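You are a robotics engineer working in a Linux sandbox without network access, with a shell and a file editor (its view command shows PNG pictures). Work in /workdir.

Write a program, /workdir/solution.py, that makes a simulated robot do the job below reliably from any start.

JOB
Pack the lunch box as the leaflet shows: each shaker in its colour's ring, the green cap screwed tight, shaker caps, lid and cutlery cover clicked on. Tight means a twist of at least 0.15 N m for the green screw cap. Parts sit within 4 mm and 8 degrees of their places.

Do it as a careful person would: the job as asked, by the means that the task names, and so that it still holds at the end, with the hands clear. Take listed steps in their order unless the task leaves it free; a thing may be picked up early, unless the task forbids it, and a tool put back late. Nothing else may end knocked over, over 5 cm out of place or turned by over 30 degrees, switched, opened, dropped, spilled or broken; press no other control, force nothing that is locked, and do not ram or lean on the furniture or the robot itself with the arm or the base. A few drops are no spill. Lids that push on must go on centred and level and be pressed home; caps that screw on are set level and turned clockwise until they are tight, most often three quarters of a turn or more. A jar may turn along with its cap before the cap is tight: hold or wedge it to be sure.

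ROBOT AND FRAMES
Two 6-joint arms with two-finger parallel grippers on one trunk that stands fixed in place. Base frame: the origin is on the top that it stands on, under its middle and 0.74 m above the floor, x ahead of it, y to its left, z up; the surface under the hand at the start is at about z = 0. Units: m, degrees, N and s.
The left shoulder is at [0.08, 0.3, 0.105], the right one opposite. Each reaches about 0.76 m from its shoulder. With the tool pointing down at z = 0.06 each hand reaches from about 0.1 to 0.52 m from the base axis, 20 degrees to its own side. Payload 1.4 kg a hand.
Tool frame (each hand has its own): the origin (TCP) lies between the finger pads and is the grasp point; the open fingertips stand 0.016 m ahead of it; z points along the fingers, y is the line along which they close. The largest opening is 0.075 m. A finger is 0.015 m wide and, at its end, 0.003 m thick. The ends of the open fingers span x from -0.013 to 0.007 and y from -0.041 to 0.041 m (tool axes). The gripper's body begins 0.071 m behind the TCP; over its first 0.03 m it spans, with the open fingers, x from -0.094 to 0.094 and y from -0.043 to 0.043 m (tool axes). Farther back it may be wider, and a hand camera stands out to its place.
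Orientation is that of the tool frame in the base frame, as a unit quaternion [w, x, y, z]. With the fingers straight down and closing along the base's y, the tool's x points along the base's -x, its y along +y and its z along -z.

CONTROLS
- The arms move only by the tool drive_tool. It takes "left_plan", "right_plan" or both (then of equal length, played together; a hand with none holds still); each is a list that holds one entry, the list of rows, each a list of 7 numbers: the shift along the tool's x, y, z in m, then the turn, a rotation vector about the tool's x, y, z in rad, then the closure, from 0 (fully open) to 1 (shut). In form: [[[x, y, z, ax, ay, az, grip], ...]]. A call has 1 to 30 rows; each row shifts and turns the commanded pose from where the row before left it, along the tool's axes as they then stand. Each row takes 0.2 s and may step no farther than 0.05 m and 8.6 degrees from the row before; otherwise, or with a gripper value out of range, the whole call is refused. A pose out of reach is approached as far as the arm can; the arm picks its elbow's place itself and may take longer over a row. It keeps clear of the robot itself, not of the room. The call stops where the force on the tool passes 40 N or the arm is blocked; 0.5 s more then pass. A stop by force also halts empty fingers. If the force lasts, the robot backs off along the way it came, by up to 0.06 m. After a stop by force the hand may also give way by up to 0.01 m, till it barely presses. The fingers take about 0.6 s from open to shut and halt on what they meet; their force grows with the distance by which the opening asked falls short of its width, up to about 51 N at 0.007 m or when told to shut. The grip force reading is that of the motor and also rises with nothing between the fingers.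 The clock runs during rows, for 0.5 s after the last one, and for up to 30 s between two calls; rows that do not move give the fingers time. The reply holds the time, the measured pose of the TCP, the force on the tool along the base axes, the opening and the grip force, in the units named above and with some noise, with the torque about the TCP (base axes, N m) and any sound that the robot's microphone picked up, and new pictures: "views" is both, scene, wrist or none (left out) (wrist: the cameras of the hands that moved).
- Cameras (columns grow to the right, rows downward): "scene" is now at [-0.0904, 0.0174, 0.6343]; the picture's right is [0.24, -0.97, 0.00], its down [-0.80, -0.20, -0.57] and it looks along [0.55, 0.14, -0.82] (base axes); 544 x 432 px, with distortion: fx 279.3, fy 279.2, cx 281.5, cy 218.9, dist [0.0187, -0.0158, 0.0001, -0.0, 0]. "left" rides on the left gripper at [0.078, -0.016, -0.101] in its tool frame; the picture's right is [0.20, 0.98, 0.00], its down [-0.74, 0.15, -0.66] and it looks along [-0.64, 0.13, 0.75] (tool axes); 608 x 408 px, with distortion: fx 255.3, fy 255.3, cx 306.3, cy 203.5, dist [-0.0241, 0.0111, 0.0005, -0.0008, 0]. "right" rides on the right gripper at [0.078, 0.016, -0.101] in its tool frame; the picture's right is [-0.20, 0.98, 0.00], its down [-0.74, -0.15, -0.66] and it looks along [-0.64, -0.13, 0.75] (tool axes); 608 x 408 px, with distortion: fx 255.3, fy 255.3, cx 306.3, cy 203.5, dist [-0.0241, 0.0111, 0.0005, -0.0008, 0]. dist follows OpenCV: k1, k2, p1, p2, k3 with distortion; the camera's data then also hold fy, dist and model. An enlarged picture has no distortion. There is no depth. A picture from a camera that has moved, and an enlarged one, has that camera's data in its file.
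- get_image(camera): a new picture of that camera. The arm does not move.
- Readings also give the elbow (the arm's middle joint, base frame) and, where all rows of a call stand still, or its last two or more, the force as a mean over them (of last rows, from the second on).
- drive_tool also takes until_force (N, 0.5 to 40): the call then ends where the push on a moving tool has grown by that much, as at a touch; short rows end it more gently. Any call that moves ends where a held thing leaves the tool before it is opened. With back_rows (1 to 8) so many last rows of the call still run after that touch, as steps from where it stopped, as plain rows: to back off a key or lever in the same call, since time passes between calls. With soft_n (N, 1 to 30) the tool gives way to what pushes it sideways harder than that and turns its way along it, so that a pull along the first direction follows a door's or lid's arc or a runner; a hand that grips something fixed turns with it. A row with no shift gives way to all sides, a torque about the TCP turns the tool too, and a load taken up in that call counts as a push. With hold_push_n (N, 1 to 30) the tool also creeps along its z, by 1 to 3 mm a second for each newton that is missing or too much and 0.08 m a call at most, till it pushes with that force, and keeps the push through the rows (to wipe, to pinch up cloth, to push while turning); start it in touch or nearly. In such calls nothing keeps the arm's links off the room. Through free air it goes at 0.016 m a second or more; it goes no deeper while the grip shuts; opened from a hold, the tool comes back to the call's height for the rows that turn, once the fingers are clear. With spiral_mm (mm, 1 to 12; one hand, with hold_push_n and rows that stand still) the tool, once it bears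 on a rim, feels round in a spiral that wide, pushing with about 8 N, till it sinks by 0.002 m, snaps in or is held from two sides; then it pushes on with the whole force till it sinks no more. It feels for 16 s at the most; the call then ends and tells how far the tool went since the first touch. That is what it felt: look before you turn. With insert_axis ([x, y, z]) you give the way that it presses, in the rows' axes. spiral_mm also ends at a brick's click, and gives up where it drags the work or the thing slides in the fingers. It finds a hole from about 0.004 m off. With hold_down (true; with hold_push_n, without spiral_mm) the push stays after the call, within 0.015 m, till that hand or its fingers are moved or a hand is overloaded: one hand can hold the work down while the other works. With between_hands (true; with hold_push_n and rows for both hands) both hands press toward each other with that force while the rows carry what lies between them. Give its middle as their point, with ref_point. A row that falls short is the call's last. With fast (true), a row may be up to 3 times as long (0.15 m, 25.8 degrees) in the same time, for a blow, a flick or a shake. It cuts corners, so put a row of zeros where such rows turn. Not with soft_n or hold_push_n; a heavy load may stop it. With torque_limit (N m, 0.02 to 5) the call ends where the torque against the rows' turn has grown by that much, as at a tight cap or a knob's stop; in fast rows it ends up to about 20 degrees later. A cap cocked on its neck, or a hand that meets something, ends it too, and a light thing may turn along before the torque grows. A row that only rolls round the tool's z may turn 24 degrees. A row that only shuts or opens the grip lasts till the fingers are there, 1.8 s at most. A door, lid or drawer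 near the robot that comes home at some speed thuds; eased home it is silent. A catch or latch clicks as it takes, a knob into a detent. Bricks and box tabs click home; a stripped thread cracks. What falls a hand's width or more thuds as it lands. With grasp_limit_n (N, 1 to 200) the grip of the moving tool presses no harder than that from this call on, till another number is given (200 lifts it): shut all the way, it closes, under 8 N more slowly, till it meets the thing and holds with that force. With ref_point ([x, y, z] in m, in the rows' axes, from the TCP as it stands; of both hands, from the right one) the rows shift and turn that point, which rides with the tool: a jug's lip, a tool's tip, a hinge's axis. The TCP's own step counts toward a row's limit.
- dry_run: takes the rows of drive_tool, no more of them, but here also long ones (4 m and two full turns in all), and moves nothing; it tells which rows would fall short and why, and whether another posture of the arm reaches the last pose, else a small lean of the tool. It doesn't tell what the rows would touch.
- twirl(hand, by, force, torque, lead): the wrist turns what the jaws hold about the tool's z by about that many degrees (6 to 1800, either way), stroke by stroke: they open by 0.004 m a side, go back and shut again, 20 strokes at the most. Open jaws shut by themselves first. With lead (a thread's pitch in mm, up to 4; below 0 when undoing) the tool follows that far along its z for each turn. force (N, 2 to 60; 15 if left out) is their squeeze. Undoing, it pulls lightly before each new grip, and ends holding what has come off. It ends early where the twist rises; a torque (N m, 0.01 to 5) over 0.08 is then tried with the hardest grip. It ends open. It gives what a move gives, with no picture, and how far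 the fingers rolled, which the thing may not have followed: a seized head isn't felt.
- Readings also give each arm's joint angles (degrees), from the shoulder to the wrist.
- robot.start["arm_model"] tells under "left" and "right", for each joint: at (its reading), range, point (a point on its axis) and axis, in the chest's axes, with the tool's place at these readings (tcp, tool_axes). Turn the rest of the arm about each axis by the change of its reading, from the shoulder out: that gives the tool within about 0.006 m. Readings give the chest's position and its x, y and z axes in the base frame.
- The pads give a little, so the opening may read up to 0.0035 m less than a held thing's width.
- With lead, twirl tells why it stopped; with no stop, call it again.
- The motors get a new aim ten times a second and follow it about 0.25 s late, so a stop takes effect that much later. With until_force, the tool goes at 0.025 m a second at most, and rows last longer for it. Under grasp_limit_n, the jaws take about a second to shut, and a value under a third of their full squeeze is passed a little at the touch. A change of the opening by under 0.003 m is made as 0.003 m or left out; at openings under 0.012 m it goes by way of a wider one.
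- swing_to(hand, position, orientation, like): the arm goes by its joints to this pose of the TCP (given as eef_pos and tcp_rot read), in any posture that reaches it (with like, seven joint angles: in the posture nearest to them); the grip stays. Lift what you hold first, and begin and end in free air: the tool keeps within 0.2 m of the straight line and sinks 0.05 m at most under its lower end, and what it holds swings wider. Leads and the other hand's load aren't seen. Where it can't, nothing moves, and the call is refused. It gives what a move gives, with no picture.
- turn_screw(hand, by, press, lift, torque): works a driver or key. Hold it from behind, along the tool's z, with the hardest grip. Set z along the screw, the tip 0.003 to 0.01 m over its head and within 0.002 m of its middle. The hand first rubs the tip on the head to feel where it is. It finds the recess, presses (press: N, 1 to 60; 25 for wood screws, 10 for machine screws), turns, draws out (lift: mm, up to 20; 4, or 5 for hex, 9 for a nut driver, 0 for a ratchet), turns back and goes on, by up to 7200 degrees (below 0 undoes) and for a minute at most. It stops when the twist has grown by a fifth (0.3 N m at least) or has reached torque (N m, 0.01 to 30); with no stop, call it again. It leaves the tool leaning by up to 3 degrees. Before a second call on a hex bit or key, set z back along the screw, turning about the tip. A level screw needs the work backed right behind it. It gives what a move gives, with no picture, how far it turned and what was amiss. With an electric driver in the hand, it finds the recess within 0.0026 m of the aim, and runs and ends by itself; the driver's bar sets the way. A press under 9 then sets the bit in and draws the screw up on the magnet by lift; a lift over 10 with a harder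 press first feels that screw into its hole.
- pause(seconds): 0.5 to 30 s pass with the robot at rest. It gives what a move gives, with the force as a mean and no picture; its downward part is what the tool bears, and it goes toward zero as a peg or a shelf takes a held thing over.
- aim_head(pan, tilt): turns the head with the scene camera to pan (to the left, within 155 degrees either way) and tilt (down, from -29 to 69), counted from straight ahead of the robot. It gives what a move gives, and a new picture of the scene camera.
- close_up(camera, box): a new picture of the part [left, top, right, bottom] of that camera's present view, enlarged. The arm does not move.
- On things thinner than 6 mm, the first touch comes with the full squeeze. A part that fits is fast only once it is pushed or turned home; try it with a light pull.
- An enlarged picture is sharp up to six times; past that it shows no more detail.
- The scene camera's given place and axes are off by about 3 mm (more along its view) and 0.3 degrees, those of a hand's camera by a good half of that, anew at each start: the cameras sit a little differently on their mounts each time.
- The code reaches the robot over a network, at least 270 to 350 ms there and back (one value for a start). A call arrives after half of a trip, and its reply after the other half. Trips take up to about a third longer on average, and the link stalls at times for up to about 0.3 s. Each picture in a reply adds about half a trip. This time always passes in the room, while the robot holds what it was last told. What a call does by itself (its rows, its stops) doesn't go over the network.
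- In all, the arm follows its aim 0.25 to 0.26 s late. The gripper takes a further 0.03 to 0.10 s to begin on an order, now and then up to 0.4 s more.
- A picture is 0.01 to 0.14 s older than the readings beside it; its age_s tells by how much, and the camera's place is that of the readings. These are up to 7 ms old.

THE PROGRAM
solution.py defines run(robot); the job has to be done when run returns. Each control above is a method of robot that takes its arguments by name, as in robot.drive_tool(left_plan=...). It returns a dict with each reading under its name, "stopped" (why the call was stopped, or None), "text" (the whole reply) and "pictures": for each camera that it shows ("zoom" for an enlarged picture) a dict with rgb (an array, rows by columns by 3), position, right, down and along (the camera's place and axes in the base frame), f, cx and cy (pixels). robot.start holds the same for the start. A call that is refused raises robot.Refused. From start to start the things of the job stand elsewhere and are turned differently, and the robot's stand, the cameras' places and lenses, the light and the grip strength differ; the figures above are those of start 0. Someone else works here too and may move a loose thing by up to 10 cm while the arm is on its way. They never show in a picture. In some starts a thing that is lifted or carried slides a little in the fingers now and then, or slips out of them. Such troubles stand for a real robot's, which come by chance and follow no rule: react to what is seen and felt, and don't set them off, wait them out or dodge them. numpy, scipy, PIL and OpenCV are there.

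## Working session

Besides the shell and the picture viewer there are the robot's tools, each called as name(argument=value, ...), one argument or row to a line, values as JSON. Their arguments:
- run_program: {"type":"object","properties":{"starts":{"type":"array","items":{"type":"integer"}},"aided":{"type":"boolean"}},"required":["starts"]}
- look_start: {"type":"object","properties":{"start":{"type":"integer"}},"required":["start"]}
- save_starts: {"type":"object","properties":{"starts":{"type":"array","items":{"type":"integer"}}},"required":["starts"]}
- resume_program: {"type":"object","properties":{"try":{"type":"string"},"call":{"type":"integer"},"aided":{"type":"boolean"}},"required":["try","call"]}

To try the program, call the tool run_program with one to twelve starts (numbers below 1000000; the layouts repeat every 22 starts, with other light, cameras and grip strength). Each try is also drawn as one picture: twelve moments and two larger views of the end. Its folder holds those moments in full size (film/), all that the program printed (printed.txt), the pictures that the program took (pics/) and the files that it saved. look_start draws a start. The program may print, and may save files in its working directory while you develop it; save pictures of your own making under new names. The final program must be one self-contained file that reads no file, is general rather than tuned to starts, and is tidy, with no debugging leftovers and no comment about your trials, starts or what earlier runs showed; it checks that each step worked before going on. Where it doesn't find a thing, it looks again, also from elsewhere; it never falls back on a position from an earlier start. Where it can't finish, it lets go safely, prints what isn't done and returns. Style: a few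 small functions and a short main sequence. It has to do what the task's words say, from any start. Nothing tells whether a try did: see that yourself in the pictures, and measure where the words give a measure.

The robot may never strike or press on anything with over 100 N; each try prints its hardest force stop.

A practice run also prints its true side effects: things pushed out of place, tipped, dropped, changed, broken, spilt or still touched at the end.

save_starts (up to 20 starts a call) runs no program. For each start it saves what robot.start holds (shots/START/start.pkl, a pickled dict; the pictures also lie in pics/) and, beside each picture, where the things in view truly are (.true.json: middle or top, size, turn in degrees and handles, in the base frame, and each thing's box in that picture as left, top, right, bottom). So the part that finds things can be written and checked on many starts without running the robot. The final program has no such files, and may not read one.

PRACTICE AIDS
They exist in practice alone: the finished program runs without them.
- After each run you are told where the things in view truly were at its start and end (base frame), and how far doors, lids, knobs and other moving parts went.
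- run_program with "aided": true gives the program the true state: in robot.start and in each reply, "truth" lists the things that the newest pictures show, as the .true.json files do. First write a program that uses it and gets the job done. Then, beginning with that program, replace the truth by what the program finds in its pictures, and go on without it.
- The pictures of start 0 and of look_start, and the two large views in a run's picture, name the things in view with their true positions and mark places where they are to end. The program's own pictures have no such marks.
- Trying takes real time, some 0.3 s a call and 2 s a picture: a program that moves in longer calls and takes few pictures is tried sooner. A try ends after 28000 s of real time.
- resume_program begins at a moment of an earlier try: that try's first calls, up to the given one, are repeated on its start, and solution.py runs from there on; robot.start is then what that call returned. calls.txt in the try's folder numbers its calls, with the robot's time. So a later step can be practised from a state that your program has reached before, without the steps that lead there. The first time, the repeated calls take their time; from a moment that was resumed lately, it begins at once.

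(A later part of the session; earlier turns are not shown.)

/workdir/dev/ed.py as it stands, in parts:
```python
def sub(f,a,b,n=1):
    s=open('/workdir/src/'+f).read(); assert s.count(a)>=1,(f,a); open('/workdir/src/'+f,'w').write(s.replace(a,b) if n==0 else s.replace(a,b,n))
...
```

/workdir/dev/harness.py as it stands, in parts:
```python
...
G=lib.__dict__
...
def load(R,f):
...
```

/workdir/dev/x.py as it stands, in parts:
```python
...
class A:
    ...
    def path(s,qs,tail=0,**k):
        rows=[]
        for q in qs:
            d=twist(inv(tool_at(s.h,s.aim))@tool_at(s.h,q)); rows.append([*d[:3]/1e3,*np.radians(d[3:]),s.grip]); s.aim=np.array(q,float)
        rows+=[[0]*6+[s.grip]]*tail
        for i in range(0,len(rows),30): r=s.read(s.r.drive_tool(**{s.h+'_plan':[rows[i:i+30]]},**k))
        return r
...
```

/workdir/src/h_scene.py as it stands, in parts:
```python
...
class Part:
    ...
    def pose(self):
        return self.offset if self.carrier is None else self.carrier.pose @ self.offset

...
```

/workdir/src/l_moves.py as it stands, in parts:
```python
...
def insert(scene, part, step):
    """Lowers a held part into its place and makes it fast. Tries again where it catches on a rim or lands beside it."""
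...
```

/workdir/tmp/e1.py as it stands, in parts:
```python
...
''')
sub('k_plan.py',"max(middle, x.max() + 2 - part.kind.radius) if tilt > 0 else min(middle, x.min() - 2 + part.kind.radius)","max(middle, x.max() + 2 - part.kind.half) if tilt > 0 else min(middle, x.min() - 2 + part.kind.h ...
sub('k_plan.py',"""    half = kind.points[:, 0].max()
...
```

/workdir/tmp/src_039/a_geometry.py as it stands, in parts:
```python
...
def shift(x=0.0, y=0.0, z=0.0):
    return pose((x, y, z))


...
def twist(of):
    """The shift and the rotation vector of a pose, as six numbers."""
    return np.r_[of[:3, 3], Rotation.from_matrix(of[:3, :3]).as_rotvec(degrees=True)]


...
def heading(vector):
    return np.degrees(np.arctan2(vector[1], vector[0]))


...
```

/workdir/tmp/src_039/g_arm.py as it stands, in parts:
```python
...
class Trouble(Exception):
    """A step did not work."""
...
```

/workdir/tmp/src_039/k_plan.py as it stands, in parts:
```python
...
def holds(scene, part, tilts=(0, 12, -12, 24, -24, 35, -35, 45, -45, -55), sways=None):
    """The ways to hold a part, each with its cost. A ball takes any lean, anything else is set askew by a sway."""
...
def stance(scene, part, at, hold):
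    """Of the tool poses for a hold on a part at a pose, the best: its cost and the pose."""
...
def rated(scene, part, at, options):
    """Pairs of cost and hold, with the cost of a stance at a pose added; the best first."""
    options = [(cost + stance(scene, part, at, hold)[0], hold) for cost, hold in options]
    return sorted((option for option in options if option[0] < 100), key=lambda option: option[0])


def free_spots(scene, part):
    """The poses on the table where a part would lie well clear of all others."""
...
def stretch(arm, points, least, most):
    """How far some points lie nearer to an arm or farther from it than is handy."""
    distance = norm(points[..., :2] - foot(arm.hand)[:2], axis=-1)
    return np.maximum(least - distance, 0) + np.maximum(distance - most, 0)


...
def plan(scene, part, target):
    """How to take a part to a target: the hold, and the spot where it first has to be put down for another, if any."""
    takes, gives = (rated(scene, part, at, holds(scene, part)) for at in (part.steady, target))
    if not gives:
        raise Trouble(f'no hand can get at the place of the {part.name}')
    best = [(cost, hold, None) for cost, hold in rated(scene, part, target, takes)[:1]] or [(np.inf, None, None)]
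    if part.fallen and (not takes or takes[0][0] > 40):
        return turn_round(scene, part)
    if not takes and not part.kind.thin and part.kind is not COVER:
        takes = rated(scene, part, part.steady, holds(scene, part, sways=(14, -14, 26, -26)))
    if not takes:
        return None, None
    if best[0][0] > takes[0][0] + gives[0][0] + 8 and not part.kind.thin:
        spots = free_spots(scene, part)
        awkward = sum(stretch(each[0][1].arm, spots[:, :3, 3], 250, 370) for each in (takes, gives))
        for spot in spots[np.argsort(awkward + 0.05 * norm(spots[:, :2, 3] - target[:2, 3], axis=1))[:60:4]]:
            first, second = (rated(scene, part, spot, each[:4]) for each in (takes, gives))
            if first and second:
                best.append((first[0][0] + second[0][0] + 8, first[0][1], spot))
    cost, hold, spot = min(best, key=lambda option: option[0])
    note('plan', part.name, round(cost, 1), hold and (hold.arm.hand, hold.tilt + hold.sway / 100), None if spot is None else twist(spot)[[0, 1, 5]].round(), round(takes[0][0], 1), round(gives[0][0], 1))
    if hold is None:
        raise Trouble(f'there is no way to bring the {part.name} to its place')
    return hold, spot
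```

```bash
cd /workdir; ls runs/043_start201; tail -40 runs/043_start201/log.txt | cut -c1-220; cat tmp/dry.py
```

```text
calls.txt
ck_black_cap.pkl
ck_calibrated.pkl
ck_frittata_1.pkl
ck_frittata_2.pkl
ck_green_cap.pkl
ck_ice_pack.pkl
ck_lid.pkl
ck_long_divider.pkl
ck_pepper_shaker.pkl
ck_pot.pkl
ck_salt_shaker.pkl
ck_short_divider.pkl
ck_tomato_1.pkl
ck_tomato_2.pkl
ck_tomato_3.pkl
ck_white_cap.pkl
film
film.png
fits
kept.pkl
lags.pkl
log.pkl
log.txt
pics
printed.txt
solution.py
plan spoon inf None None 7.3 18.2

Trouble: there is no way to bring the spoon to its place
--- spoon # 687
plan spoon inf None None 7.3 18.2

Trouble: there is no way to bring the spoon to its place
--- spoon # 687
plan spoon inf None None 7.3 18.2

Trouble: there is no way to bring the spoon to its place
--- spoon # 687
plan spoon inf None None 7.3 18.2

Trouble: there is no way to bring the spoon to its place
--- spoon # 687
plan spoon inf None None 7.3 18.2

Trouble: there is no way to bring the spoon to its place
--- spoon # 687
plan spoon inf None None 7.3 18.2

Trouble: there is no way to bring the spoon to its place
--- spoon # 687
plan spoon inf None None 7.3 18.2

Trouble: there is no way to bring the spoon to its place
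--- spoon # 687
plan spoon inf None None 7.3 18.2

Trouble: there is no way to bring the spoon to its place
--- spoon # 687
plan spoon inf None None 7.3 18.2

Trouble: there is no way to bring the spoon to its place
--- spoon # 687
plan spoon inf None None 7.3 18.2

Trouble: there is no way to bring the spoon to its place
Not done: spoon, fork, cover
"""dry.py N...: runs the job's logic on a layout with perfect arms and sight."""
import sys; sys.path.insert(0,'/workdir/dev')
from lib import *
import lib,re
G=lib.__dict__
class Fake:
    Refused=KeyError
    n=0; last={'left_grasp_force':0,'right_grasp_force':0,'left_contact_force':0,'right_contact_force':0}
    def __init__(s,st): s.start=pickle.load(open('shots/0/start.pkl','rb'))
    def mark(s,*a): pass
def layout(st):
    if os.path.exists('tmp/layout%d.pkl'%st): return pickle.load(open('tmp/layout%d.pkl'%st,'rb'))
    f=[f for f in sorted(glob.glob('runs/*_start%d/ck_calibrated.pkl'%st))][-1]
    return {n:p['offset'] for n,p in pickle.load(open(f,'rb'))['parts'].items() if p.get('found',True)}
def follow(s,path):
    s.robot.n+=1; s.aim=s.goal=s.joints=path[-1]
    if min(slack(j) for j in path)<-1.5: out.append("!range")
    if min(crowding(j,s.gape) for j in path)<-8: out.append('!crowd %.0f'%min(crowding(j,s.gape) for j in path))
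    s.snapped|=s.push>15; s.clench=3; s.torque=.4
    if s.closure<1: s.opening=75*(1-s.closure)
def grip(s,opening,force=200):
    s.robot.n+=1; s.closure=1-opening/75; s.opening=opening or getattr(s,'wanted',0); s.clench=3
Arm.follow,Arm.grip=follow,grip
def look(s,points=None): s.robot.n+=1
Arm.look=look
_take=take
def take(scene,part,hold): hold.arm.wanted=hold.width; _take(scene,part,hold)
G.update(astray=lambda *a:np.zeros(2),take=take,locate=lambda *a:0,keep_up=lambda *a:0,check_hold=lambda *a:1,sight_along=lambda *a:1,verify=lambda *a:0,inspect=lambda *a:0,seek=lambda *a:0)
def pr(*a):
    if not a: return
    t=' '.join(map(str,a))
    if a[0]=='plan': out.append('| %s %.0f %s%s%s'%(a[1].replace(' divider','D').replace('frittata ','F').replace('tomato ','T').replace(' shaker',''),a[2],a[3] and a[3][0][0],a[3] and a[3][1],'' if a[4] is None else '*'))
    elif a[0]=='Trouble:' or 'Not done' in t or a[0] in('room','draw'): out.append('!!'+t)
    elif 'blur' in t and V: out.append('b%s'%a[2])
    elif 'side view' in t and V: out.append('>%s'%a[1])
G['print']=G['note']=pr
V='-v' in sys.argv
def make(st):
    scene=Scene(Fake(st))
    for n,o in layout(st).items():
        if o is not None: scene[n].put(o)
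    for a in scene.arms: a.goal=a.joints=a.aim=TUCKED.copy()
    scene.stake_out()
    return scene
if __name__=='__main__':
  for st in [int(a) for a in sys.argv[1:] if a[0]!='-']:
    out=[]; scene=make(st); t=time.time()
    for s in STEPS:
        if not scene[s.part].known: out.append('?'+s.part); scene.done.add(s.part)
    b=scene['box'].pose
    while True:
        work(scene); left=[s for s in STEPS if s.part not in scene.done]
        if not left: break
        s=left[0]; scene[s.part].put(scene[s.base].pose@s.offset,scene[s.base]); scene.done.add(s.part); out.append('FAILED')
    finish(scene)
    o=[x for k,x in enumerate(out) if x not in out[max(0,k-3):k] or x[0] in 'b>']
    print(st,twist(b)[[0,1,5]].round(),'%.0fs'%(time.time()-t),scene.robot.n,'calls',' '.join(o))
```

```bash
cd /workdir; cat src/i_route.py; cat src/c_parts.py
```

```text
# ---------------------------------------------------------------- ways for the arms

TUCKED = np.array([-75, -15, 75, 75, 90, 0.0])
PARKED = np.array([-145, 50, 30, 80, 90, 0.0])


def held_by(scene, arm):
    return next((part for part in scene.parts.values() if part.carrier is arm), None)


def other_arm(scene, arm):
    return scene.arms[1 - scene.arms.index(arm)]


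def slack(joints):
    """How far joint angles are from the ends of their ranges. A nearly straight elbow adds little reach."""
    return min(*joints - LOWEST, *HIGHEST - joints, max(joints[2] - LOWEST[2], 0) ** 2 / 45)


def leeway(scene, arm, joints, opening):
    """How much room a posture has: before the robot's guard, as reckoned and as met with, between the wrist's motor
    and the leaflet, and between the load and the upper arm."""
    gaps = [crowding(joints, opening)] + [2 * abs(joints - refused).max() - 16 for refused in arm.refused]
    (shoulder, _, wrist, _, tool), leaflet, held = links(arm.hand, joints), scene['leaflet'], held_by(scene, arm)
    if leaflet.known:
        gaps.append(LEAFLET.solids[1].distance(carried(inv(leaflet.pose) @ pose(arm.errors[:3]) @ wrist, (55, 0, -70))) - 58)
    if held and held.kind is not BOX:
        gaps.append(LIMBS[0][0].distance(carried(inv(shoulder) @ tool @ held.offset, held.kind.hem)).min() - 8)
    return min(gaps)


def ease(scene, arm, tool, opening):
    """How far a pose of the tool is from all limits of the arm, in about degrees."""
    joints = arm.solve(tool)
    spare = slack(joints)
    return spare if spare < 0 else min(spare, leeway(scene, arm, joints, opening) / 2 + 1.5)


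def room(scene, tools, points, margins, *but):
    """For each of some poses: how far points that ride with it keep from everything but the parts named."""
    tools = np.array(tools)
    placed = points @ tools[:, :3, :3].transpose(0, 2, 1) + tools[:, None, :3, 3]
    return clearance(placed, margins, scene.bodies(*but) + [(STAND, np.eye(4))])


def outfit(scene, arm):
    """Points all over a hand and its load, and how far to keep things from each."""
    points, margins = hand_points(arm.hand, arm.gape)
    held = held_by(scene, arm)
    load = carried(held.offset, held.kind.hem) if held else np.zeros((0, 3))
    return np.r_[points, load], np.r_[margins, np.zeros(len(load))]


def pinch(scene, arm, path):
    """By how much the hand and its load lack room along a path of joint angles: in all, and at the worst."""
    postures = np.concatenate([np.linspace(start, end, int(abs(end - start).max() / 3) + 2) for start, end in zip(path, path[1:])])
    tools = np.array([arm.tool(joints) for joints in postures])
    gaps = room(scene, tools, *outfit(scene, arm), held_by(scene, arm))
    gaps = np.minimum(gaps, [leeway(scene, arm, joints, arm.gape) + 15 for joints in postures])
    gone = np.r_[0, norm(np.diff(tools[:, :3, 3], axis=0), axis=1).cumsum()]
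    needed = np.minimum(np.minimum(gaps[0] + 0.1 * gone, gaps[-1] + 0.1 * (gone[-1] - gone)), 18) - 2
    lack = np.maximum(needed - gaps, 0)
    return lack @ lack, lack.max()


def posture_for(arm, tool):
    """A posture for a pose on the way. A nearly straight elbow might flip through."""
    return np.clip(arm.solve(tool), LOWEST + (2, 2, 8, 2, 2, 2), HIGHEST - 2)


def raised(arm, joints, height, radius):
    """A posture like this one, with the tool at least so high and at most so far out."""
    tool = arm.tool(joints)
    out = tool[:2, 3] - foot(arm.hand)[:2]
    return posture_for(arm, shift(*out * min(radius / norm(out) - 1, 0), max(height - tool[2, 3], 0)) @ tool)


def route(scene, arm, joints):
    """A clear path to a posture, without its end: up, over and down, and bent at random for as long as that helps."""
    ends, tried, chance = (arm.goal, joints), [], np.random.default_rng(0)
    hang, far = outfit(scene, arm)[0][:, 2].max(), apart(*map(arm.tool, ends)) > 100
    for height, radius in product((0, 60, 85, 115, 160, 210)[int(far):], (np.inf, 330)):
        first, last = ([raised(arm, end, height + hang, out) for out in (np.inf, radius)] for end in ends)
        vias = [*first, (first[1] + last[1]) / 2, *last[::-1]]
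        tried.append((pinch(scene, arm, [ends[0], *vias, ends[1]]), vias))
        if tried[-1][0][0] == 0:
            return vias
    lack, vias = min(tried, key=lambda item: item[0])
    for which in chance.integers(len(vias), size=300):
        if lack[1] > 2:
            tool = arm.tool(vias[which])
            tool = pose(tool[:3, 3] + chance.normal(0, 18, 3), (0, 0, chance.normal(0, 15))) @ shift(*-tool[:3, 3]) @ tool
            bent = [*vias[:which], posture_for(arm, tool), *vias[which + 1:]]
            lack, vias = min((lack, vias), (pinch(scene, arm, [ends[0], *bent, ends[1]]), bent), key=lambda item: item[0])
    if lack[1] > 12:
        raise Trouble(f'there is no clear way for the {arm.hand} arm')
    return vias


def stow(scene, arm, posture=TUCKED):
    """Takes an arm out of the way."""
    if abs(arm.goal - posture).max() > 5:
        near, far = (np.r_[max(joints[0], -130), TUCKED[1:]] for joints in (arm.goal, posture))
        arm.follow([*route(scene, arm, near), near, far, posture])
        arm.aim = None


def travel(scene, arm, tool, within=np.inf, onward=SINK):
    """Takes an arm's tool to a pose in free air, from which it is to go on in some direction."""
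    stow(scene, other_arm(scene, arm))
    if arm.goal[0] < PARKED[0] + 5:
        stow(scene, arm)
    joints = arm.solve(tool)
    if slack(joints) < -1:
        raise Trouble(f'the {arm.hand} arm cannot reach that far')
    arm.land(tool, within, route(scene, arm, joints) if abs(joints - arm.goal).max() > 3 else (), onward)
# ---------------------------------------------------------------- parts

# For each colour: its tint less that of the table's wood, and how much that varies.
COLOURS = {
    'wood': ((0, 0, 0), (0.45, 0.04, 0.06)),
    'teal': ((-0.5, -0.85, 0.27), (0.6, 0.22, 0.08)),
    'white': ((0.25, -0.12, 0.21), (0.3, 0.04, 0.05)),
    'black': ((-1.3, -0.08, 0.17), (0.3, 0.1, 0.1)),
    'steel': ((-0.27, -0.11, 0.18), (0.2, 0.04, 0.05)),
    'green': ((-0.33, -0.55, -0.65), (0.4, 0.12, 0.2)),
    'orange': ((-0.29, 0.43, -0.58), (0.4, 0.08, 0.2)),
    'tomato': ((-0.33, 0.18, -1.2), (0.4, 0.06, 0.3)),
    'blue': ((-0.15, -0.62, 0.65), (0.4, 0.14, 0.12)),
    'yellow': ((-0.1, 0.02, -0.39), (0.3, 0.1, 0.11)),
    'amber': ((-0.69, 0.1, -0.6), (0.3, 0.05, 0.18)),
    'slate': ((-0.23, -0.21, 0.47), (0.35, 0.06, 0.06)),
    'walnut': ((-1.0, 0.18, -0.15), (0.3, 0.06, 0.08)),
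    'oak': ((-0.4, 0.06, -0.12), (0.3, 0.05, 0.08)),
    'robot': ((-1.2, -0.1, 0.2), (0.4, 0.1, 0.1)),
}
LIGHT = 5  # A grip under so many newtons is one for soft food.


class Kind:
    """A kind of thing, with its origin under its middle and x along its length.

    It looks the same after a turn by `period` (0: round). The first `telling` solids are those to search for, in
    steps of `step`, at the height `foot`; a find needs that `merit`. Each of the `holds` is a heading, a place along
    and across it, and the width there; the fingers cover the heights `pads` and close with `force`."""

    def __init__(self, solids, period, step, telling=1, merit=0.45, foot=0, holds=(), pads=(0, 0), force=50):
        self.solids, self.period, self.step, self.merit, self.foot = solids, period, step, merit, foot
        self.holds, self.pads, self.force, self.soft = holds, pads, force, force < LIGHT
        self.rims = [(solid.colour, *solid.rim(32 // telling)) for solid in solids[:telling]]
        self.hem = np.concatenate([np.c_[places, spans[:, k]] for _, places, _, spans in self.rims for k in (0, 1)])
        self.points = np.concatenate([solid.points for solid in solids])
        self.radius, (self.half, _, self.height) = norm(self.points[:, :2], axis=1).max(), self.points.max(0)
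        self.thin, self.small = np.ptp(self.points[:, 1]) < 5, self.radius < 55
        self.toppled = shift(z=self.half) @ turn(y=90) @ shift(z=-self.height / 2)

    @cached_property
    def on_side(self):
        """The kind of thing that this one is when it has toppled."""
        return Kind([Solid(solid.colour, carried(self.toppled, solid.points)) for solid in self.solids], 360, 3, len(self.solids))


def ring(colour, bore, x):
    """A ring on the box's floor, with its lead-in."""
    return [Solid(colour, drum(bore + 3, FLOOR, 11.1, x, ROW), drum(bore, FLOOR, 11.1, x, ROW)),
            Solid(colour, drum(bore + 3, 11.1, 13.3, x, ROW), lathe([(bore, 11.1), (bore + 2.8, 13.3)], x, ROW))]


def slot(angle, wall):
    """The two ribs on a wall of the box that take a divider."""
    profile = ((2, FLOOR), (5, FLOOR), (2, 35.5), (5, 39.5), (4.2, 39.5))
    return [Solid('teal', carried(turn(z=angle), [(x, side * y, z) for x in (wall - 5, wall) for y, z in profile])) for side in (-1, 1)]


def shaker(colour):
    solids = [Solid(colour, drum(10, 0, 35.5)), Solid('steel', lathe([(8.1, 35.5), (8.1, 40.5), (7, 42.7)]))]
    return Kind(solids, 0, 2.5, 2, holds=[(0, 0, 0, 20)], pads=(19, 35), force=25)


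def shaker_cap(colour):
    return Kind([Solid(colour, lathe([(11.9, 0), (11.9, 11.2), (7, 12)]))], 0, 2.5, merit=0.57, holds=[(0, 0, 0, 23.8)], pads=(1.5, 11))


def cutlery(colour, head):
    solids = [Solid(colour, rounded(93, 10.2, 0, 8, 2.8, -21)), Solid(colour, head)]
    return Kind(solids, 360, 3, 2, merit=0.52, foot=12, holds=[(0, -5, 0, 10), (180, 5, 0, 10)], pads=(2, 8), force=25)


def divider(length, notch, place):
    """It is held toward one end, so that the hand's camera sees that end."""
    solids = [Solid('white', np.r_[block(length, 3, 2, 34), block(length - 4, 3, 0, 36)], block(4, 3, notch, notch + 18))]
    return Kind(solids, 180, 5, foot=6, holds=[(0, place, 0, 3)], pads=(18, 36))


FLOOR, ROW = 3.6, 35.75
POT_X, SALT_X, PEPPER_X, SEATS_X = 28.6, 66.6, 95.3, (88.7, 22.9, 55.8)
BOX = Kind([Solid('teal', block(226, 146, 0, 42), block(220, 140, FLOOR, 42)),
            *ring('white', 10.75, SALT_X), *ring('black', 10.75, PEPPER_X), *ring('teal', 20.75, POT_X),
            *slot(0, 110), *slot(90, 70), *slot(180, 110), *slot(270, 70),
            *(Solid('teal', drum(11, FLOOR, 5.5, x, -ROW), drum(8, FLOOR, 5.5, x, -ROW)) for x in SEATS_X)], 360, 9,
           holds=[(angle, 25, across, 3) for angle, across in ((0, 71.5), (0, -71.5), (180, 71.5), (180, -71.5))], pads=(26, 42))
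LID = Kind([Solid('teal', block(233.5, 153.5, 0, 25)),
            Solid('teal', np.r_[block(149.5, 55.5, 25, 35.8), block(145.3, 51.3, 38, 38)], block(144.5, 50.5, 25, 38)),
            Solid('teal', block(144.5, 2.6, 25, 34.3))], 180, 9, holds=[(0, 0, 0, 55.5)], pads=(27, 38))
COVER = Kind([Solid('white', block(157, 62.6, 0, 9)), Solid('white', block(48.5, 11.4, 9, 20))], 180, 5,
             holds=[(0, 0, 0, 12), (90, 0, 0, 50)], pads=(10.5, 20))
LONG_DIVIDER, SHORT_DIVIDER = divider(219, 18, -55), divider(139, 0, -24)
ICE_PACK = Kind([Solid('blue', rounded(92, 46, 0, 36, 5.7))], 180, 5, holds=[(0, 0, 0, 46)], pads=(19, 33), force=25)
FRITTATA = Kind([Solid('yellow', rounded(42.6, 42.6, 0, 30, 2.7))], 90, 4, holds=[(0, 0, 0, 43)], pads=(13, 28), force=3)
TOMATO = Kind([Solid('tomato', globe(12.3) + (0, 0, 12))], 0, 2.5, holds=[(0, 0, 0, 24)], pads=(8.5, 18), force=3)
POT = Kind([Solid('amber', drum(20, 0, 34)), Solid('white', lathe([(17.2, 34), (17.2, 42.7), (16, 44)]), drum(14, 34, 44))],
           0, 2.5, 2, holds=[(0, 0, 0, 40)], pads=(18, 34), force=15)
SALT, PEPPER, WHITE_CAP, BLACK_CAP = shaker('white'), shaker('black'), shaker_cap('white'), shaker_cap('black')
GREEN_CAP = Kind([Solid('green', lathe([(21.2, 0), (21.2, 11.9), (18.5, 15.5)]))], 0, 3, holds=[(0, 0, 0, 43)], pads=(1.5, 12))
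SPOON = cutlery('green', lathe([(6, 0.2), (10, 8)]) * (2.24, 1, 1) + (46, 0, 0))
FORK = cutlery('orange', np.r_[block(31.5, 20, 2.5, 5.5, 51.75), block(1, 9, 2.5, 5.5, 25.5)])

LEAFLET = Kind([Solid('teal', carried(turn(y=30), block(0.6, 94.5, 13, 75, -0.3, -150))),
                Solid('white', [(x, y, z) for x, z in ((0, 0), (151, 262), (186, 0)) for y in (-213, 213)])], 360, 8)
BOARD = Kind([Solid('walnut', block(240, 226, 0, 10)), Solid('yellow', block(214, 200, 10, 40))], 180, 9, merit=0.2)
TRAY = Kind([Solid('slate', block(146, 62, 0, 6))], 180, 6)
DISH = Kind([Solid('white', block(163, 46, 0, 6))], 180, 5)
RACK = Kind([Solid('oak', block(100, 15, 0, 19, 0, y)) for y in (-31, -13, 13, 31)], 180, 5)
REST = Kind([Solid('oak', block(10, 86, 0, 12, x)) for x in (-42, 42)], 180, 5)
RACKED = Kind([Solid('white', block(219, 3, 6, 42, 0, 22)), Solid('white', block(139, 3, 6, 42, 0, -22)), *RACK.solids], 360, 5, 2)

THINGS = {'leaflet': LEAFLET, 'box': BOX, 'lid': LID, 'cover': COVER, 'rack': RACK, 'long divider': LONG_DIVIDER,
          'short divider': SHORT_DIVIDER, 'board': BOARD, 'tray': TRAY, 'dish': DISH, 'ice pack': ICE_PACK,
          'pot': POT, 'frittata 1': FRITTATA, 'frittata 2': FRITTATA, 'tomato 1': TOMATO, 'tomato 2': TOMATO,
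          'tomato 3': TOMATO, 'salt shaker': SALT, 'pepper shaker': PEPPER, 'green cap': GREEN_CAP, 'white cap': WHITE_CAP,
          'black cap': BLACK_CAP, 'spoon': SPOON, 'fork': FORK, 'rest': REST}
```

```bash
cd /workdir; mkdir -p tmp/w; cd tmp/w; cat > ../p201.py <<'E'
import sys; sys.path.insert(0,'/workdir/dev')
from harness import *
scene=load(None,'/workdir/runs/043_start201/ck_lid.pkl')
part=scene['spoon']; target=scene['lid'].pose@shift(0,13.3,25)
print('lid',twist(scene['lid'].pose).round(),'spoon',twist(part.pose).round(),'target',twist(target).round())
for nm,at in(('take',part.steady),('give',target)):
    print(nm,[(round(c,1),h.arm.hand,h.tilt,round(h.grasp[0,3]),round(heading(h.grasp[:,1]))) for c,h in rated(scene,part,at,holds(scene,part))])
sp=free_spots(scene,part); print(len(sp))
E
python3 ../p201.py; cd /workdir; grep -n -i "room" runs/043_start201/log.txt | head
```

```text
lid [238. 474.  33.   1.  -0. 164.] spoon [491. 710.  12.  -0.  -0. -75.] target [234. 461.  58.   1.  -0. 164.]
take []
give [(np.float64(18.2), 'left', 0, -5, -90), (np.float64(18.8), 'left', -12, -7, -90), (np.float64(18.9), 'left', 12, -3, -90), (np.float64(19.2), 'left', -12, -3, 90), (np.float64(19.5), 'left', 0, -5, 90), (np.float64(20.8), 'left', 24, -1, -90), (np.float64(23.8), 'left', 35, 0, -90), (np.float64(29.3), 'left', 45, 2, -90), (np.float64(42.1), 'left', -24, -3, 90), (np.float64(43.5), 'left', -24, -7, -90), (np.float64(71.8), 'left', -35, -2, 90)]
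2916
10:room [-24. -12.   0.   0.  -0. -30.] [59.  0.] left 0
```

View /workdir/runs/043_start201/film.png

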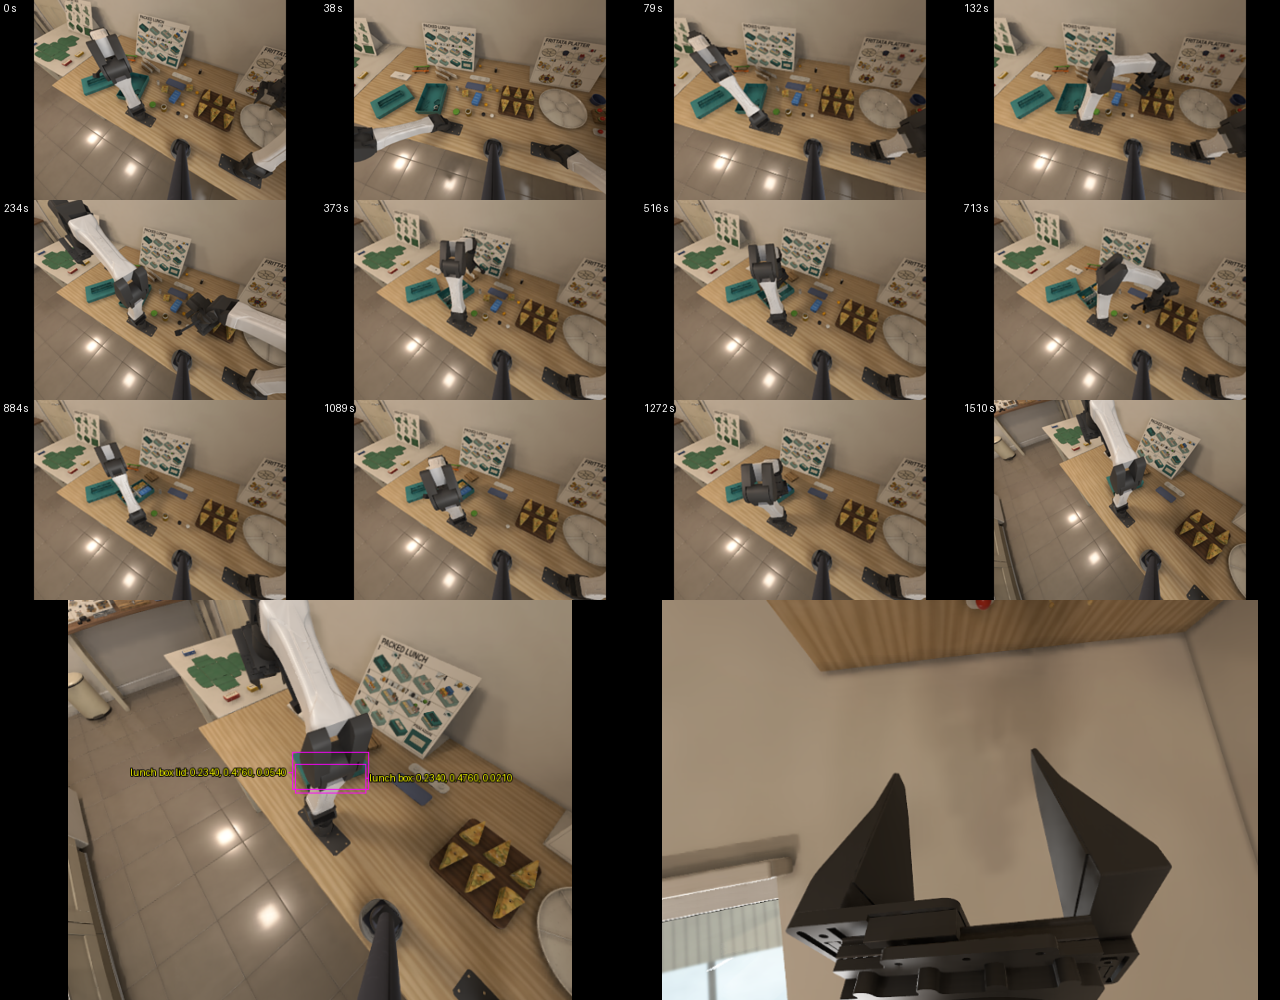

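```bash
cd /workdir/tmp/w; cat >> ../p201.py <<'E'
takes=rated(scene,part,part.steady,holds(scene,part,sways=(14,-14,26,-26)))
gives=rated(scene,part,target,holds(scene,part))
print([(round(c,1),h.arm.hand,h.tilt,h.sway) for c,h in takes])
spots=sp
awkward = sum(stretch(each[0][1].arm, spots[:, :3, 3], 250, 370) for each in (takes, gives))
for spot in spots[np.argsort(awkward + 0.05 * norm(spots[:, :2, 3] - target[:2, 3], axis=1))[:60:4]]:
    print(twist(spot)[[0,1,5]].round(),[round(stance(scene,part,spot,h)[0],1) for c,h in takes[:4]],[round(stance(scene,part,spot,h)[0],1) for c,h in gives[:4]])
print(twist(scene['rest'].pose).round(), twist(scene['fork'].pose).round())
E
python3 ../p201.py | tail -18
```

```text
2916
[(np.float64(7.3), 'left', -24, 14), (np.float64(8.2), 'left', -12, 14), (np.float64(12.0), 'left', 35, -14), (np.float64(13.2), 'left', 45, -14), (np.float64(15.6), 'left', -12, 26), (np.float64(15.9), 'left', -35, 14), (np.float64(16.5), 'left', 24, -26), (np.float64(17.0), 'left', 0, 26), (np.float64(17.7), 'left', 12, -26), (np.float64(19.4), 'left', 35, -26), (np.float64(19.9), 'left', -24, 26), (np.float64(23.0), 'left', 45, -26), (np.float64(52.7), 'left', -35, 26)]
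[240. 580. 180.] [np.float64(1433.9), np.float64(1081.4), np.float64(104.3), np.float64(324.1)] [np.float64(91.7), np.float64(16.4), np.float64(245.2), np.float64(1543.1)]
[280. 580. -30.] [np.float64(3299.1), np.float64(1782.3), np.float64(1303.0), inf] [np.float64(0.4), np.float64(0.3), np.float64(1.0), np.float64(383.0)]
[ 280.  580. -150.] [inf, inf, np.float64(2716.5), np.float64(8256.5)] [np.float64(0.0), inf, np.float64(0.1), inf]
[300. 580. 180.] [np.float64(1670.5), inf, np.float64(2762.7), np.float64(5729.4)] [np.float64(0.1), inf, np.float64(0.2), inf]
[ 300.  580. -120.] [inf, inf, np.float64(2478.5), np.float64(7813.2)] [np.float64(0.3), inf, np.float64(0.0), inf]
[ 240.  600. -150.] [inf, inf, np.float64(1295.6), np.float64(1305.4)] [np.float64(0.0), inf, np.float64(0.0), inf]
[240. 600. -30.] [np.float64(3168.3), np.float64(1743.6), np.float64(1247.2), np.float64(1589.1)] [np.float64(0.3), np.float64(0.3), np.float64(0.7), np.float64(433.1)]
[220. 600. -30.] [np.float64(3105.6), np.float64(1697.3), np.float64(2126.1), np.float64(1632.7)] [np.float64(0.3), np.float64(0.4), np.float64(0.8), np.float64(456.5)]
[220. 600.   0.] [np.float64(258.4), np.float64(195.6), inf, inf] [np.float64(281.5), np.float64(240.2), np.float64(6.3), np.float64(0.4)]
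[260. 600. -30.] [np.float64(3231.5), np.float64(1790.6), np.float64(522.2), inf] [np.float64(0.3), np.float64(0.3), np.float64(0.4), np.float64(178.5)]
[260. 600. -60.] [np.float64(3513.4), np.float64(1689.2), np.float64(2221.8), np.float64(7325.6)] [np.float64(0.1), np.float64(2.2), np.float64(0.2), np.float64(1345.3)]
[ 200.  600. -150.] [inf, inf, np.float64(100.5), np.float64(478.1)] [np.float64(0.0), inf, np.float64(1.9), inf]
[200. 600. -30.] [np.float64(3043.6), np.float64(1651.6), np.float64(2278.9), np.float64(2362.7)] [np.float64(1.1), np.float64(1.7), np.float64(4.0), np.float64(655.4)]
[320. 340. 180.] [inf, inf, np.float64(728.1), np.float64(1509.4)] [np.float64(21.1), np.float64(39.6), np.float64(9.0), inf]
[160. 600. -30.] [np.float64(3385.2), np.float64(1587.0), np.float64(2386.9), np.float64(5418.3)] [np.float64(262.1), np.float64(5.1), np.float64(393.6), np.float64(1534.5)]
[467. 702.   0.   0.   0. -75.] [441. 696.  12.  -0.   0. -75.]
```

```bash
cd /workdir; python3 - <<'E'
import sys; sys.path.insert(0,'dev')
from ed import *
sub('k_plan.py',"""        for spot in spots[np.argsort(awkward + 0.05 * norm(spots[:, :2, 3] - target[:2, 3], axis=1))[:60:4]]:
            first, second = (rated(scene, part, spot, each[:4]) for each in (takes, gives))
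            if first and second:
                best.append((first[0][0] + second[0][0] + 8, first[0][1], spot))
""","""        for count, spot in enumerate(spots[np.argsort(awkward + 0.05 * norm(spots[:, :2, 3] - target[:2, 3], axis=1))[:1200:4]]):
            if count >= 15 and min(option[0] for option in best) < takes[0][0] + gives[0][0] + 18 + count / 3:
                break
            if (first := rated(scene, part, spot, takes[:4])) and (second := rated(scene, part, spot, gives[:4])):
                best.append((first[0][0] + second[0][0] + 8, first[0][1], spot))
""")
E
cd tmp/w; cat > ../p201.py <<'E'
import sys; sys.path.insert(0,'/workdir/dev')
from harness import *
G['note']=print
scene=load(None,'/workdir/runs/043_start201/ck_lid.pkl')
for n,y in(('spoon',13.3),('fork',-13.3)):
    t=time.time(); plan(scene,scene[n],scene['lid'].pose@shift(0,y,25)); print(time.time()-t)
E
python3 ../p201.py; sed -n 1,209p /workdir/src/g_arm.py
```

```text
plan spoon 35.5 ('left', -23.86) [220. 620. 180.] 7.3 18.2
1.3712248802185059
plan fork 29.4 ('left', 45.0) None 3.8 18.2
0.07973051071166992
# ---------------------------------------------------------------- arms

LAG = np.array([0.45, 0.55, 0.7, 0.8, 0.8, 0.68])
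STIFFNESS = np.radians([80, 80, 80, 10, 10, 10])
ROW_UNITS = np.repeat([0.001, np.pi / 180], 3)
WIDEST, SINK = 75.0, (0, 0, -10)
# An arm's errors: shift of its foot, offsets of its joints, give of its big and small joints, pose of its tool.
USUAL_ERRORS = np.r_[np.zeros(9), 0.07, 0.5, np.zeros(6)]
ERROR_SPREAD = np.r_[8, 8, 8, 1, 1, 1, 2.5, 2.5, 2.5, 0.04, 0.2, 1.2, 1.2, 1.2, 0.2, 0.2, 0.2]


class Trouble(Exception):
    """A step did not work."""


def joint_errors(errors, joints):
    return errors[3:9] + np.repeat(errors[9:11], 3) * burden(joints)


def true_tool(hand, errors, joints):
    return pose(errors[:3]) @ tool_at(hand, joints + joint_errors(errors, joints)) @ pose(errors[11:14], errors[14:])


class Arm:
    """One arm. `joints` are as read, `goal` is where they were last sent, and `pose` is where the tool truly is."""

    def __init__(self, robot, hand):
        self.robot, self.hand = robot, hand
        self.errors, self.lag = USUAL_ERRORS.copy(), {way: LAG.copy() for way in (-1, 1)}
        self.aim, self.sent, self.sense, self.sag = None, None, np.zeros(6), np.zeros(6)
        self.closure, self.squeeze, self.push, self.snapped, self.refused = 0.0, 200, 0, False, []
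        self.read(robot.start)
        self.goal = self.joints
        self.frame = View(robot.start['pictures'][hand])
        self.mount = self.stated_mount = inv(tool_at(hand, self.joints)) @ self.frame.pose

    def read(self, reply):
        rotation = Rotation.from_quat(np.roll(reply[self.hand + '_tcp_rot'], -1)).as_rotvec(degrees=True)
        self.joints = joints_for(self.hand, pose(1000 * np.array(reply[self.hand + '_eef_pos']), rotation))
        self.opening, self.torque = 1000 * reply[self.hand + '_opening'], reply[self.hand + '_moment'][2]
        self.clench = reply[self.hand + '_grasp_force']
        self.load = reply.get(self.hand + '_mean force', reply[self.hand + '_contact_force'])[2]
        self.snapped |= 'snap' in reply.get('text', '')

    @property
    def pose(self):
        return self.tool(self.joints)

    @property
    def gape(self):
        """How wide the fingers are open, or are about to be."""
        return max(self.opening, (1 - self.closure) * WIDEST)

    def tool(self, joints):
        return true_tool(self.hand, self.errors, joints)

    def camera(self, joints, errors):
        return true_tool(self.hand, errors, joints) @ self.mount

    def solve(self, tool):
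        """The joint readings at which the tool truly has this pose."""
        joints = joints_for(self.hand, pose(-self.errors[:3]) @ tool @ pose(-self.errors[11:14], -self.errors[14:]))
        return joints - joint_errors(self.errors, joints - self.errors[3:9])

    def bodies(self):
        limbs = links(self.hand, self.joints + joint_errors(self.errors, self.joints))
        return hand_bodies(self.pose, self.opening) + [(solids, pose(self.errors[:3]) @ at) for solids, at in zip(LIMBS, limbs)]

    def regain(self):
        """Makes the commanded pose known again. It drifts with time, and jumps when either arm is stopped."""
        self.sense, self.sag, self.push = np.zeros(6), np.zeros(6), 0
        for rise in (0, 8, 20):
            aim = np.clip(joints_for(self.hand, shift(z=rise) @ tool_at(self.hand, self.joints)), LOWEST, HIGHEST)
            tool = tool_at(self.hand, aim)
            tool[:3, 3] = tool[:3, 3].round(1)
            orientation = np.roll(Rotation.from_matrix(tool[:3, :3]).as_quat(), 1)
            try:
                self.read(self.robot.swing_to(hand=self.hand, position=list(tool[:3, 3] / 1000), orientation=list(orientation)))
            except self.robot.Refused:
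                continue
            self.aim, self.goal, self.sent = aim, aim, tool
            return
        self.aim, self.goal, self.sent = self.joints, self.joints, tool_at(self.hand, self.joints)

    def _rows(self, aim):
        """The fewest rows that take the command to these joint angles. The robot takes rows to four decimals."""
        aim = np.clip(aim, LOWEST - (0, 0, 1.5, 0, 0, 0), HIGHEST)
        for count in range(int(abs(aim - self.aim).max() / 12) + 1, 200):
            sent, rows = self.sent, []
            for joints in np.linspace(self.aim, aim, count + 1)[1:]:
                rows.append((twist(inv(sent) @ tool_at(self.hand, joints)) * ROW_UNITS).round(4))
                sent = sent @ pose(*np.split(rows[-1] / ROW_UNITS, 2))
            if (norm(np.reshape(rows / ROW_UNITS, (-1, 2, 3)), axis=2) < (45, 8.4)).all():
                break
        self.aim, self.sent = aim, sent
        return [[*row, self.closure] for row in rows]

    def command(self, aims):
        """Sends the command through these joint angles, and lets the arm come to rest unless it pushes.

        When a light grip settles, the robot takes that for a loss and stops; then the move is taken up again."""
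        rows = [row for aim in [*aims, *[aims[-1]] * (0 if self.push else 2)] for row in self._rows(aim)]
        for first in range(0, len(rows), 30):
            reply = self.robot.drive_tool(**{self.hand + '_plan': [rows[first:first + 30]]}, grasp_limit_n=self.squeeze)
            self.read(reply)
            if 'out of reach' in reply['text'] and 'at its end' not in reply['text']:
                self.refused.append(self.joints)
            if reply['stopped'] or 'out of reach' in reply['text']:
                meant = self.goal, self.sense, self.sag, self.push
                self.regain()
                if self.squeeze < LIGHT and self.clench > 0.7 and 'left the tool' in str(reply['stopped']):
                    self.goal, self.sense, self.sag, self.push = meant
                    return self.command(aims[norm(np.subtract(aims, self.joints), axis=1).argmin():])
                raise Trouble(f'the {self.hand} arm was stopped: {reply["stopped"] or "out of reach"}')

    def lead(self, joints, force):
        """How far the command has to lead the soft joints for the tool to push straight down."""
        heights = np.array([tool_at(self.hand, joints + step)[2, 3] for step in np.r_[np.zeros((1, 6)), 0.01 * np.eye(6)]])
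        return -force * np.degrees(heights[1:] - heights[0]) / 10 / STIFFNESS

    def follow(self, path):
        """Takes the joints along a path. The command leads each joint by what its friction holds it back."""
        if self.aim is None:
            self.regain()
        aims = []
        for joints in path:
            moved = joints - self.goal
            self.sense, self.goal = np.where(abs(moved) > 0.03, np.sign(moved), self.sense), joints
            lag = np.where(self.sense > 0, self.lag[1], self.lag[-1]) + (0, 0.055 * abs(burden(joints)[1]), 0, 0, 0, 0)
            aims.append(joints + self.sense * lag + self.sag + (self.push and self.lead(joints, self.push)))
        self.command(aims)

    def land(self, tool, within, path, onward):
        """Brings the tool to a pose, each joint the way that it will go on, and again while it is off. Learns friction."""
        joints, self.sag = self.solve(tool), np.zeros(6)
        sense = np.where(self.solve(shift(*onward) @ tool) - joints < -0.1, -1, 1)
        for _ in range(6):
            self.follow([*path, *(joints - sense * back for back in (1.5, 1.5, 0.9, 0.5, 0.2, 0))])
            slight = np.clip(joints - self.joints, -0.3, 0.3)
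            for way, lag in self.lag.items():
                self.lag[way] = np.clip(lag + 0.3 * (sense == way) * way * slight, LAG - 0.35, LAG + 0.35)
            if norm((self.pose - tool)[:3, 3] * (1, 1, 0.3)) < within:
                break
            path, self.sag = (), self.sag + 0.7 * np.clip(joints - self.joints - slight, -1.5, 1.5)

    def line(self, start, end, step):
        """The joint angles along a straight line between two poses of the tool."""
        way = twist(inv(start) @ end)
        shares = np.linspace(0, 1, int(max(norm(way[:3]), 1.5 * norm(way[3:])) / step) + 2)[1:]
        return [self.solve(start @ pose(share * way[:3], share * way[3:])) for share in shares]

    def slide(self, tool, step=8):
        self.follow(self.line(self.tool(self.goal), tool, step))

    def settle(self, tool, soft=False):
        """Lowers the tool onto a pose, by short stages that make up for the joints' lag, or till it meets something.
        Gives how far it is left above the pose."""
        start = self.tool(self.goal)[2, 3] - tool[2, 3]
        for up in [up for up in (20, 16, 12, 8, 4) if up < start - 1] + [0, 0, 0]:
            turning_back = self.sense * (self.solve(shift(z=up) @ tool) - self.goal) < -0.03
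            self.sag = self.sag * ~turning_back
            self.slide(shift(z=up) @ tool, 8 if up == 20 else 2)
            short = self.pose[2, 3] - tool[2, 3]
            if self.load > (3.5 if soft else 4.5) and short > up + 1 or not up and short < 0.7:
                break
            self.sag = self.sag + 0.7 * np.clip(self.goal - self.joints, -1, 1)
        note('    settle', up, round(self.load, 1), twist(inv(tool) @ self.pose)[:3].round(1))
        return short

    def feel(self):
        """Feels round for the hole that a held thing stands beside, and pushes it in."""
        rows = [[[0, 0, 0, 0, 0, 0, self.closure]] * 3]
        self.read(self.robot.drive_tool(**{self.hand + '_plan': rows}, grasp_limit_n=self.squeeze, hold_push_n=10,
                                        spiral_mm=5, insert_axis=list(-self.pose[2, :3])))
        self.regain()

    def press(self, force):
        self.push = force
        self.follow([self.goal])

    def relax(self):
        """Takes all load off what the tool touches."""
        self.sense, self.sag, self.push, self.goal = np.zeros(6), np.zeros(6), 0, self.joints
        self.follow([self.goal])

    def grip(self, opening, force=200):
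        """Moves the fingers. The jolt of that can make the robot stop; then they are told once more."""
        self.closure, self.squeeze = float(np.clip(1 - opening / WIDEST, 0, 1)), force
        try:
            self.command([self.aim])
        except Trouble:
            self.command([self.aim])

    def look(self, points=None):
        """A picture from the hand's camera: all of it, or enlarged to show some points."""
        if points is None:
            view = View(self.robot.get_image(camera=self.hand)['pictures'][self.hand])
        else:
            self.frame.pose = self.camera(self.joints, self.errors)
            view = View(self.robot.close_up(camera=self.hand, box=self.frame.crop(points))['pictures']['zoom'])
        self.joints = view.joints = joints_for(self.hand, view.pose @ inv(self.stated_mount))
        view.opening = self.opening
        return self.place(view)

    def place(self, view):
        """Gives a view of this arm its true pose, and the hand as a screen."""
        view.pose = self.camera(view.joints, self.errors)
        view.screens = hand_bodies(self.tool(view.joints), view.opening)
        return view
```

```bash
cd /workdir; python3 - <<'E'
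import sys; sys.path.insert(0,'dev')
from ed import *
sub('k_plan.py',"""    if hold is None:
        raise Trouble(f'there is no way to bring the {part.name} to its place')
""","")
sub('k_plan.py','''the hold, and the spot where it first has to be put down for another, if any."""''','''the hold, if there is one, and the spot where it first has to be put down for
    another, if any."""''')
E
tail -28 src/k_plan.py; (time python3 tmp/dry.py 3 7 12) 2>&1 | cut -c1-600; cat dev/brief.py; grep -n "clasp\|missed" runs/043_start198/log.txt | tail -32 | tr '\n' ';'
```

```text
                return hold, spot
    raise Trouble(f'no hand can get at the {part.name}')


def plan(scene, part, target):
    """How to take a part to a target: the hold, if there is one, and the spot where it first has to be put down for
    another, if any."""
    takes, gives = (rated(scene, part, at, holds(scene, part)) for at in (part.steady, target))
    if not gives:
        raise Trouble(f'no hand can get at the place of the {part.name}')
    best = [(cost, hold, None) for cost, hold in rated(scene, part, target, takes)[:1]] or [(np.inf, None, None)]
    if part.fallen and (not takes or takes[0][0] > 40):
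        return turn_round(scene, part)
    if not takes and not part.kind.thin and part.kind is not COVER:
        takes = rated(scene, part, part.steady, holds(scene, part, sways=(14, -14, 26, -26)))
    if not takes:
        return None, None
    if best[0][0] > takes[0][0] + gives[0][0] + 8 and not part.kind.thin:
        spots = free_spots(scene, part)
        awkward = sum(stretch(each[0][1].arm, spots[:, :3, 3], 250, 370) for each in (takes, gives))
        for count, spot in enumerate(spots[np.argsort(awkward + 0.05 * norm(spots[:, :2, 3] - target[:2, 3], axis=1))[:1200:4]]):
            if count >= 15 and min(option[0] for option in best) < takes[0][0] + gives[0][0] + 18 + count / 3:
                break
            if (first := rated(scene, part, spot, takes[:4])) and (second := rated(scene, part, spot, gives[:4])):
                best.append((first[0][0] + second[0][0] + 8, first[0][1], spot))
    cost, hold, spot = min(best, key=lambda option: option[0])
    note('plan', part.name, round(cost, 1), hold and (hold.arm.hand, hold.tilt + hold.sway / 100), None if spot is None else twist(spot)[[0, 1, 5]].round(), round(takes[0][0], 1), round(gives[0][0], 1))
    return hold, spot
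3 [ 221.  465. -167.] 20s 464 calls ?pepper shaker !!room [-12. -24.  -0.  -0.   0. -20.] [35.  0.] left 0 | longD 2 l12.0 | shortD 5 l24.0 | F1 4 l12.0 | F2 4 l0.0 | ice pack 4 l0.0 | T1 1 l0.0 | T2 1 l0.0 | T3 10 l35.13 | salt 0 l0.0 | pot 2 l12.0 !!Trouble: no hand can get at the place of the black cap FAILED | white cap 0 l0.0 | green cap 2 l0.0 | lid 1 l0.0 | spoon 38 l34.86* | spoon 18 l0.0 | fork 29 l45.0 | cover 9 l45.0
7 [307. 132. -91.] 18s 503 calls | longD 2 l12.0 | shortD 5 l24.0 | F1 4 l0.0 | F2 5 l12.0 | ice pack 6 l12.0 | T1 1 r0.0 | T2 7 r24.13 | T3 5 r12.0 | pepper 8 r12.0 | salt 1 r12.0 | pot 2 l0.0 | black cap 1 l0.0 | white cap 0 l0.0 | green cap 1 l0.0 | lid 0 l0.0 | spoon 18 l0.0 | fork 18 l0.0 | cover 14 l35.0* | cover 0 l0.0
12 [243. 377.  -9.] 15s 517 calls !!room [ 24.  36.   0.   0.   0. -40.] [79.  0.] left 0 | longD 2 l12.0 | shortD 5 l24.0 | F1 4 l0.0 | F2 4 l0.0 | ice pack 4 l0.0 | T1 3 l-12.0 | T2 10 l35.13 | T3 1 l12.0 | pepper 3 l0.0 | salt 0 l0.0 | pot 2 l0.0 | black cap 3 l-12.0 | white cap 0 l0.0 | green cap 8 l24.0 | lid 0 l0.0 | spoon 39 l35.0* | spoon 19 l0.0 | fork 19 l0.0 | cover 1 l12.0

real	0m52.920s
user	0m52.365s
sys	0m0.094s
"""brief.py RUN [pattern]: one compact line a start; steps with nothing matching are shown by name only."""
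import sys,re,glob
pat=sys.argv[2] if len(sys.argv)>2 else r'TROUBLE|Trouble|search|^#(?!\d+ heard: snap)|caught|Error|moved|room|draw|Not done|packed'
for d in sorted(glob.glob('/workdir/runs/%s*'%sys.argv[1])):
    print('=====',d.split('/')[-1],end=' '); head=''; name=''
    for l in open(d+'/log.txt'):
        l=re.sub(r'\s+',' ',l.strip()).replace('[ ','[').replace(' ]',']').replace('. ',' ').replace('.]',']').replace("'",'').replace('array','')
        if l.startswith('---'): name=l[4:l.index('#')].strip(); head='\n '+l[4:]+':'
        elif l.startswith('survey'): print(l[:400],end='')
        elif re.search(pat,l): print(head,(l.replace(' '+name,'') if name else l)[:150],end=';'); head=''
    print()
60:  clasp 0 43.9 0.2;61:  clasp 1 43.9 0.1;62:  clasp 2 42.4 2.0;63:  clasp 3 42.1 2.9;72:  clasp 0 41.9 3.9;91:  clasp 0 43.9 0.1;92:  clasp 1 43.9 0.1;93:  clasp 2 42.4 2.1;94:  clasp 3 42.1 3.3;140:  clasp 0 23.1 2.4;158:  clasp 0 24.7 0.2;159:  clasp 1 24.7 0.1;160:  clasp 2 23.1 2.2;180:Trouble: the fingers missed the tomato 3;187:  clasp 0 22.9 3.7;
```

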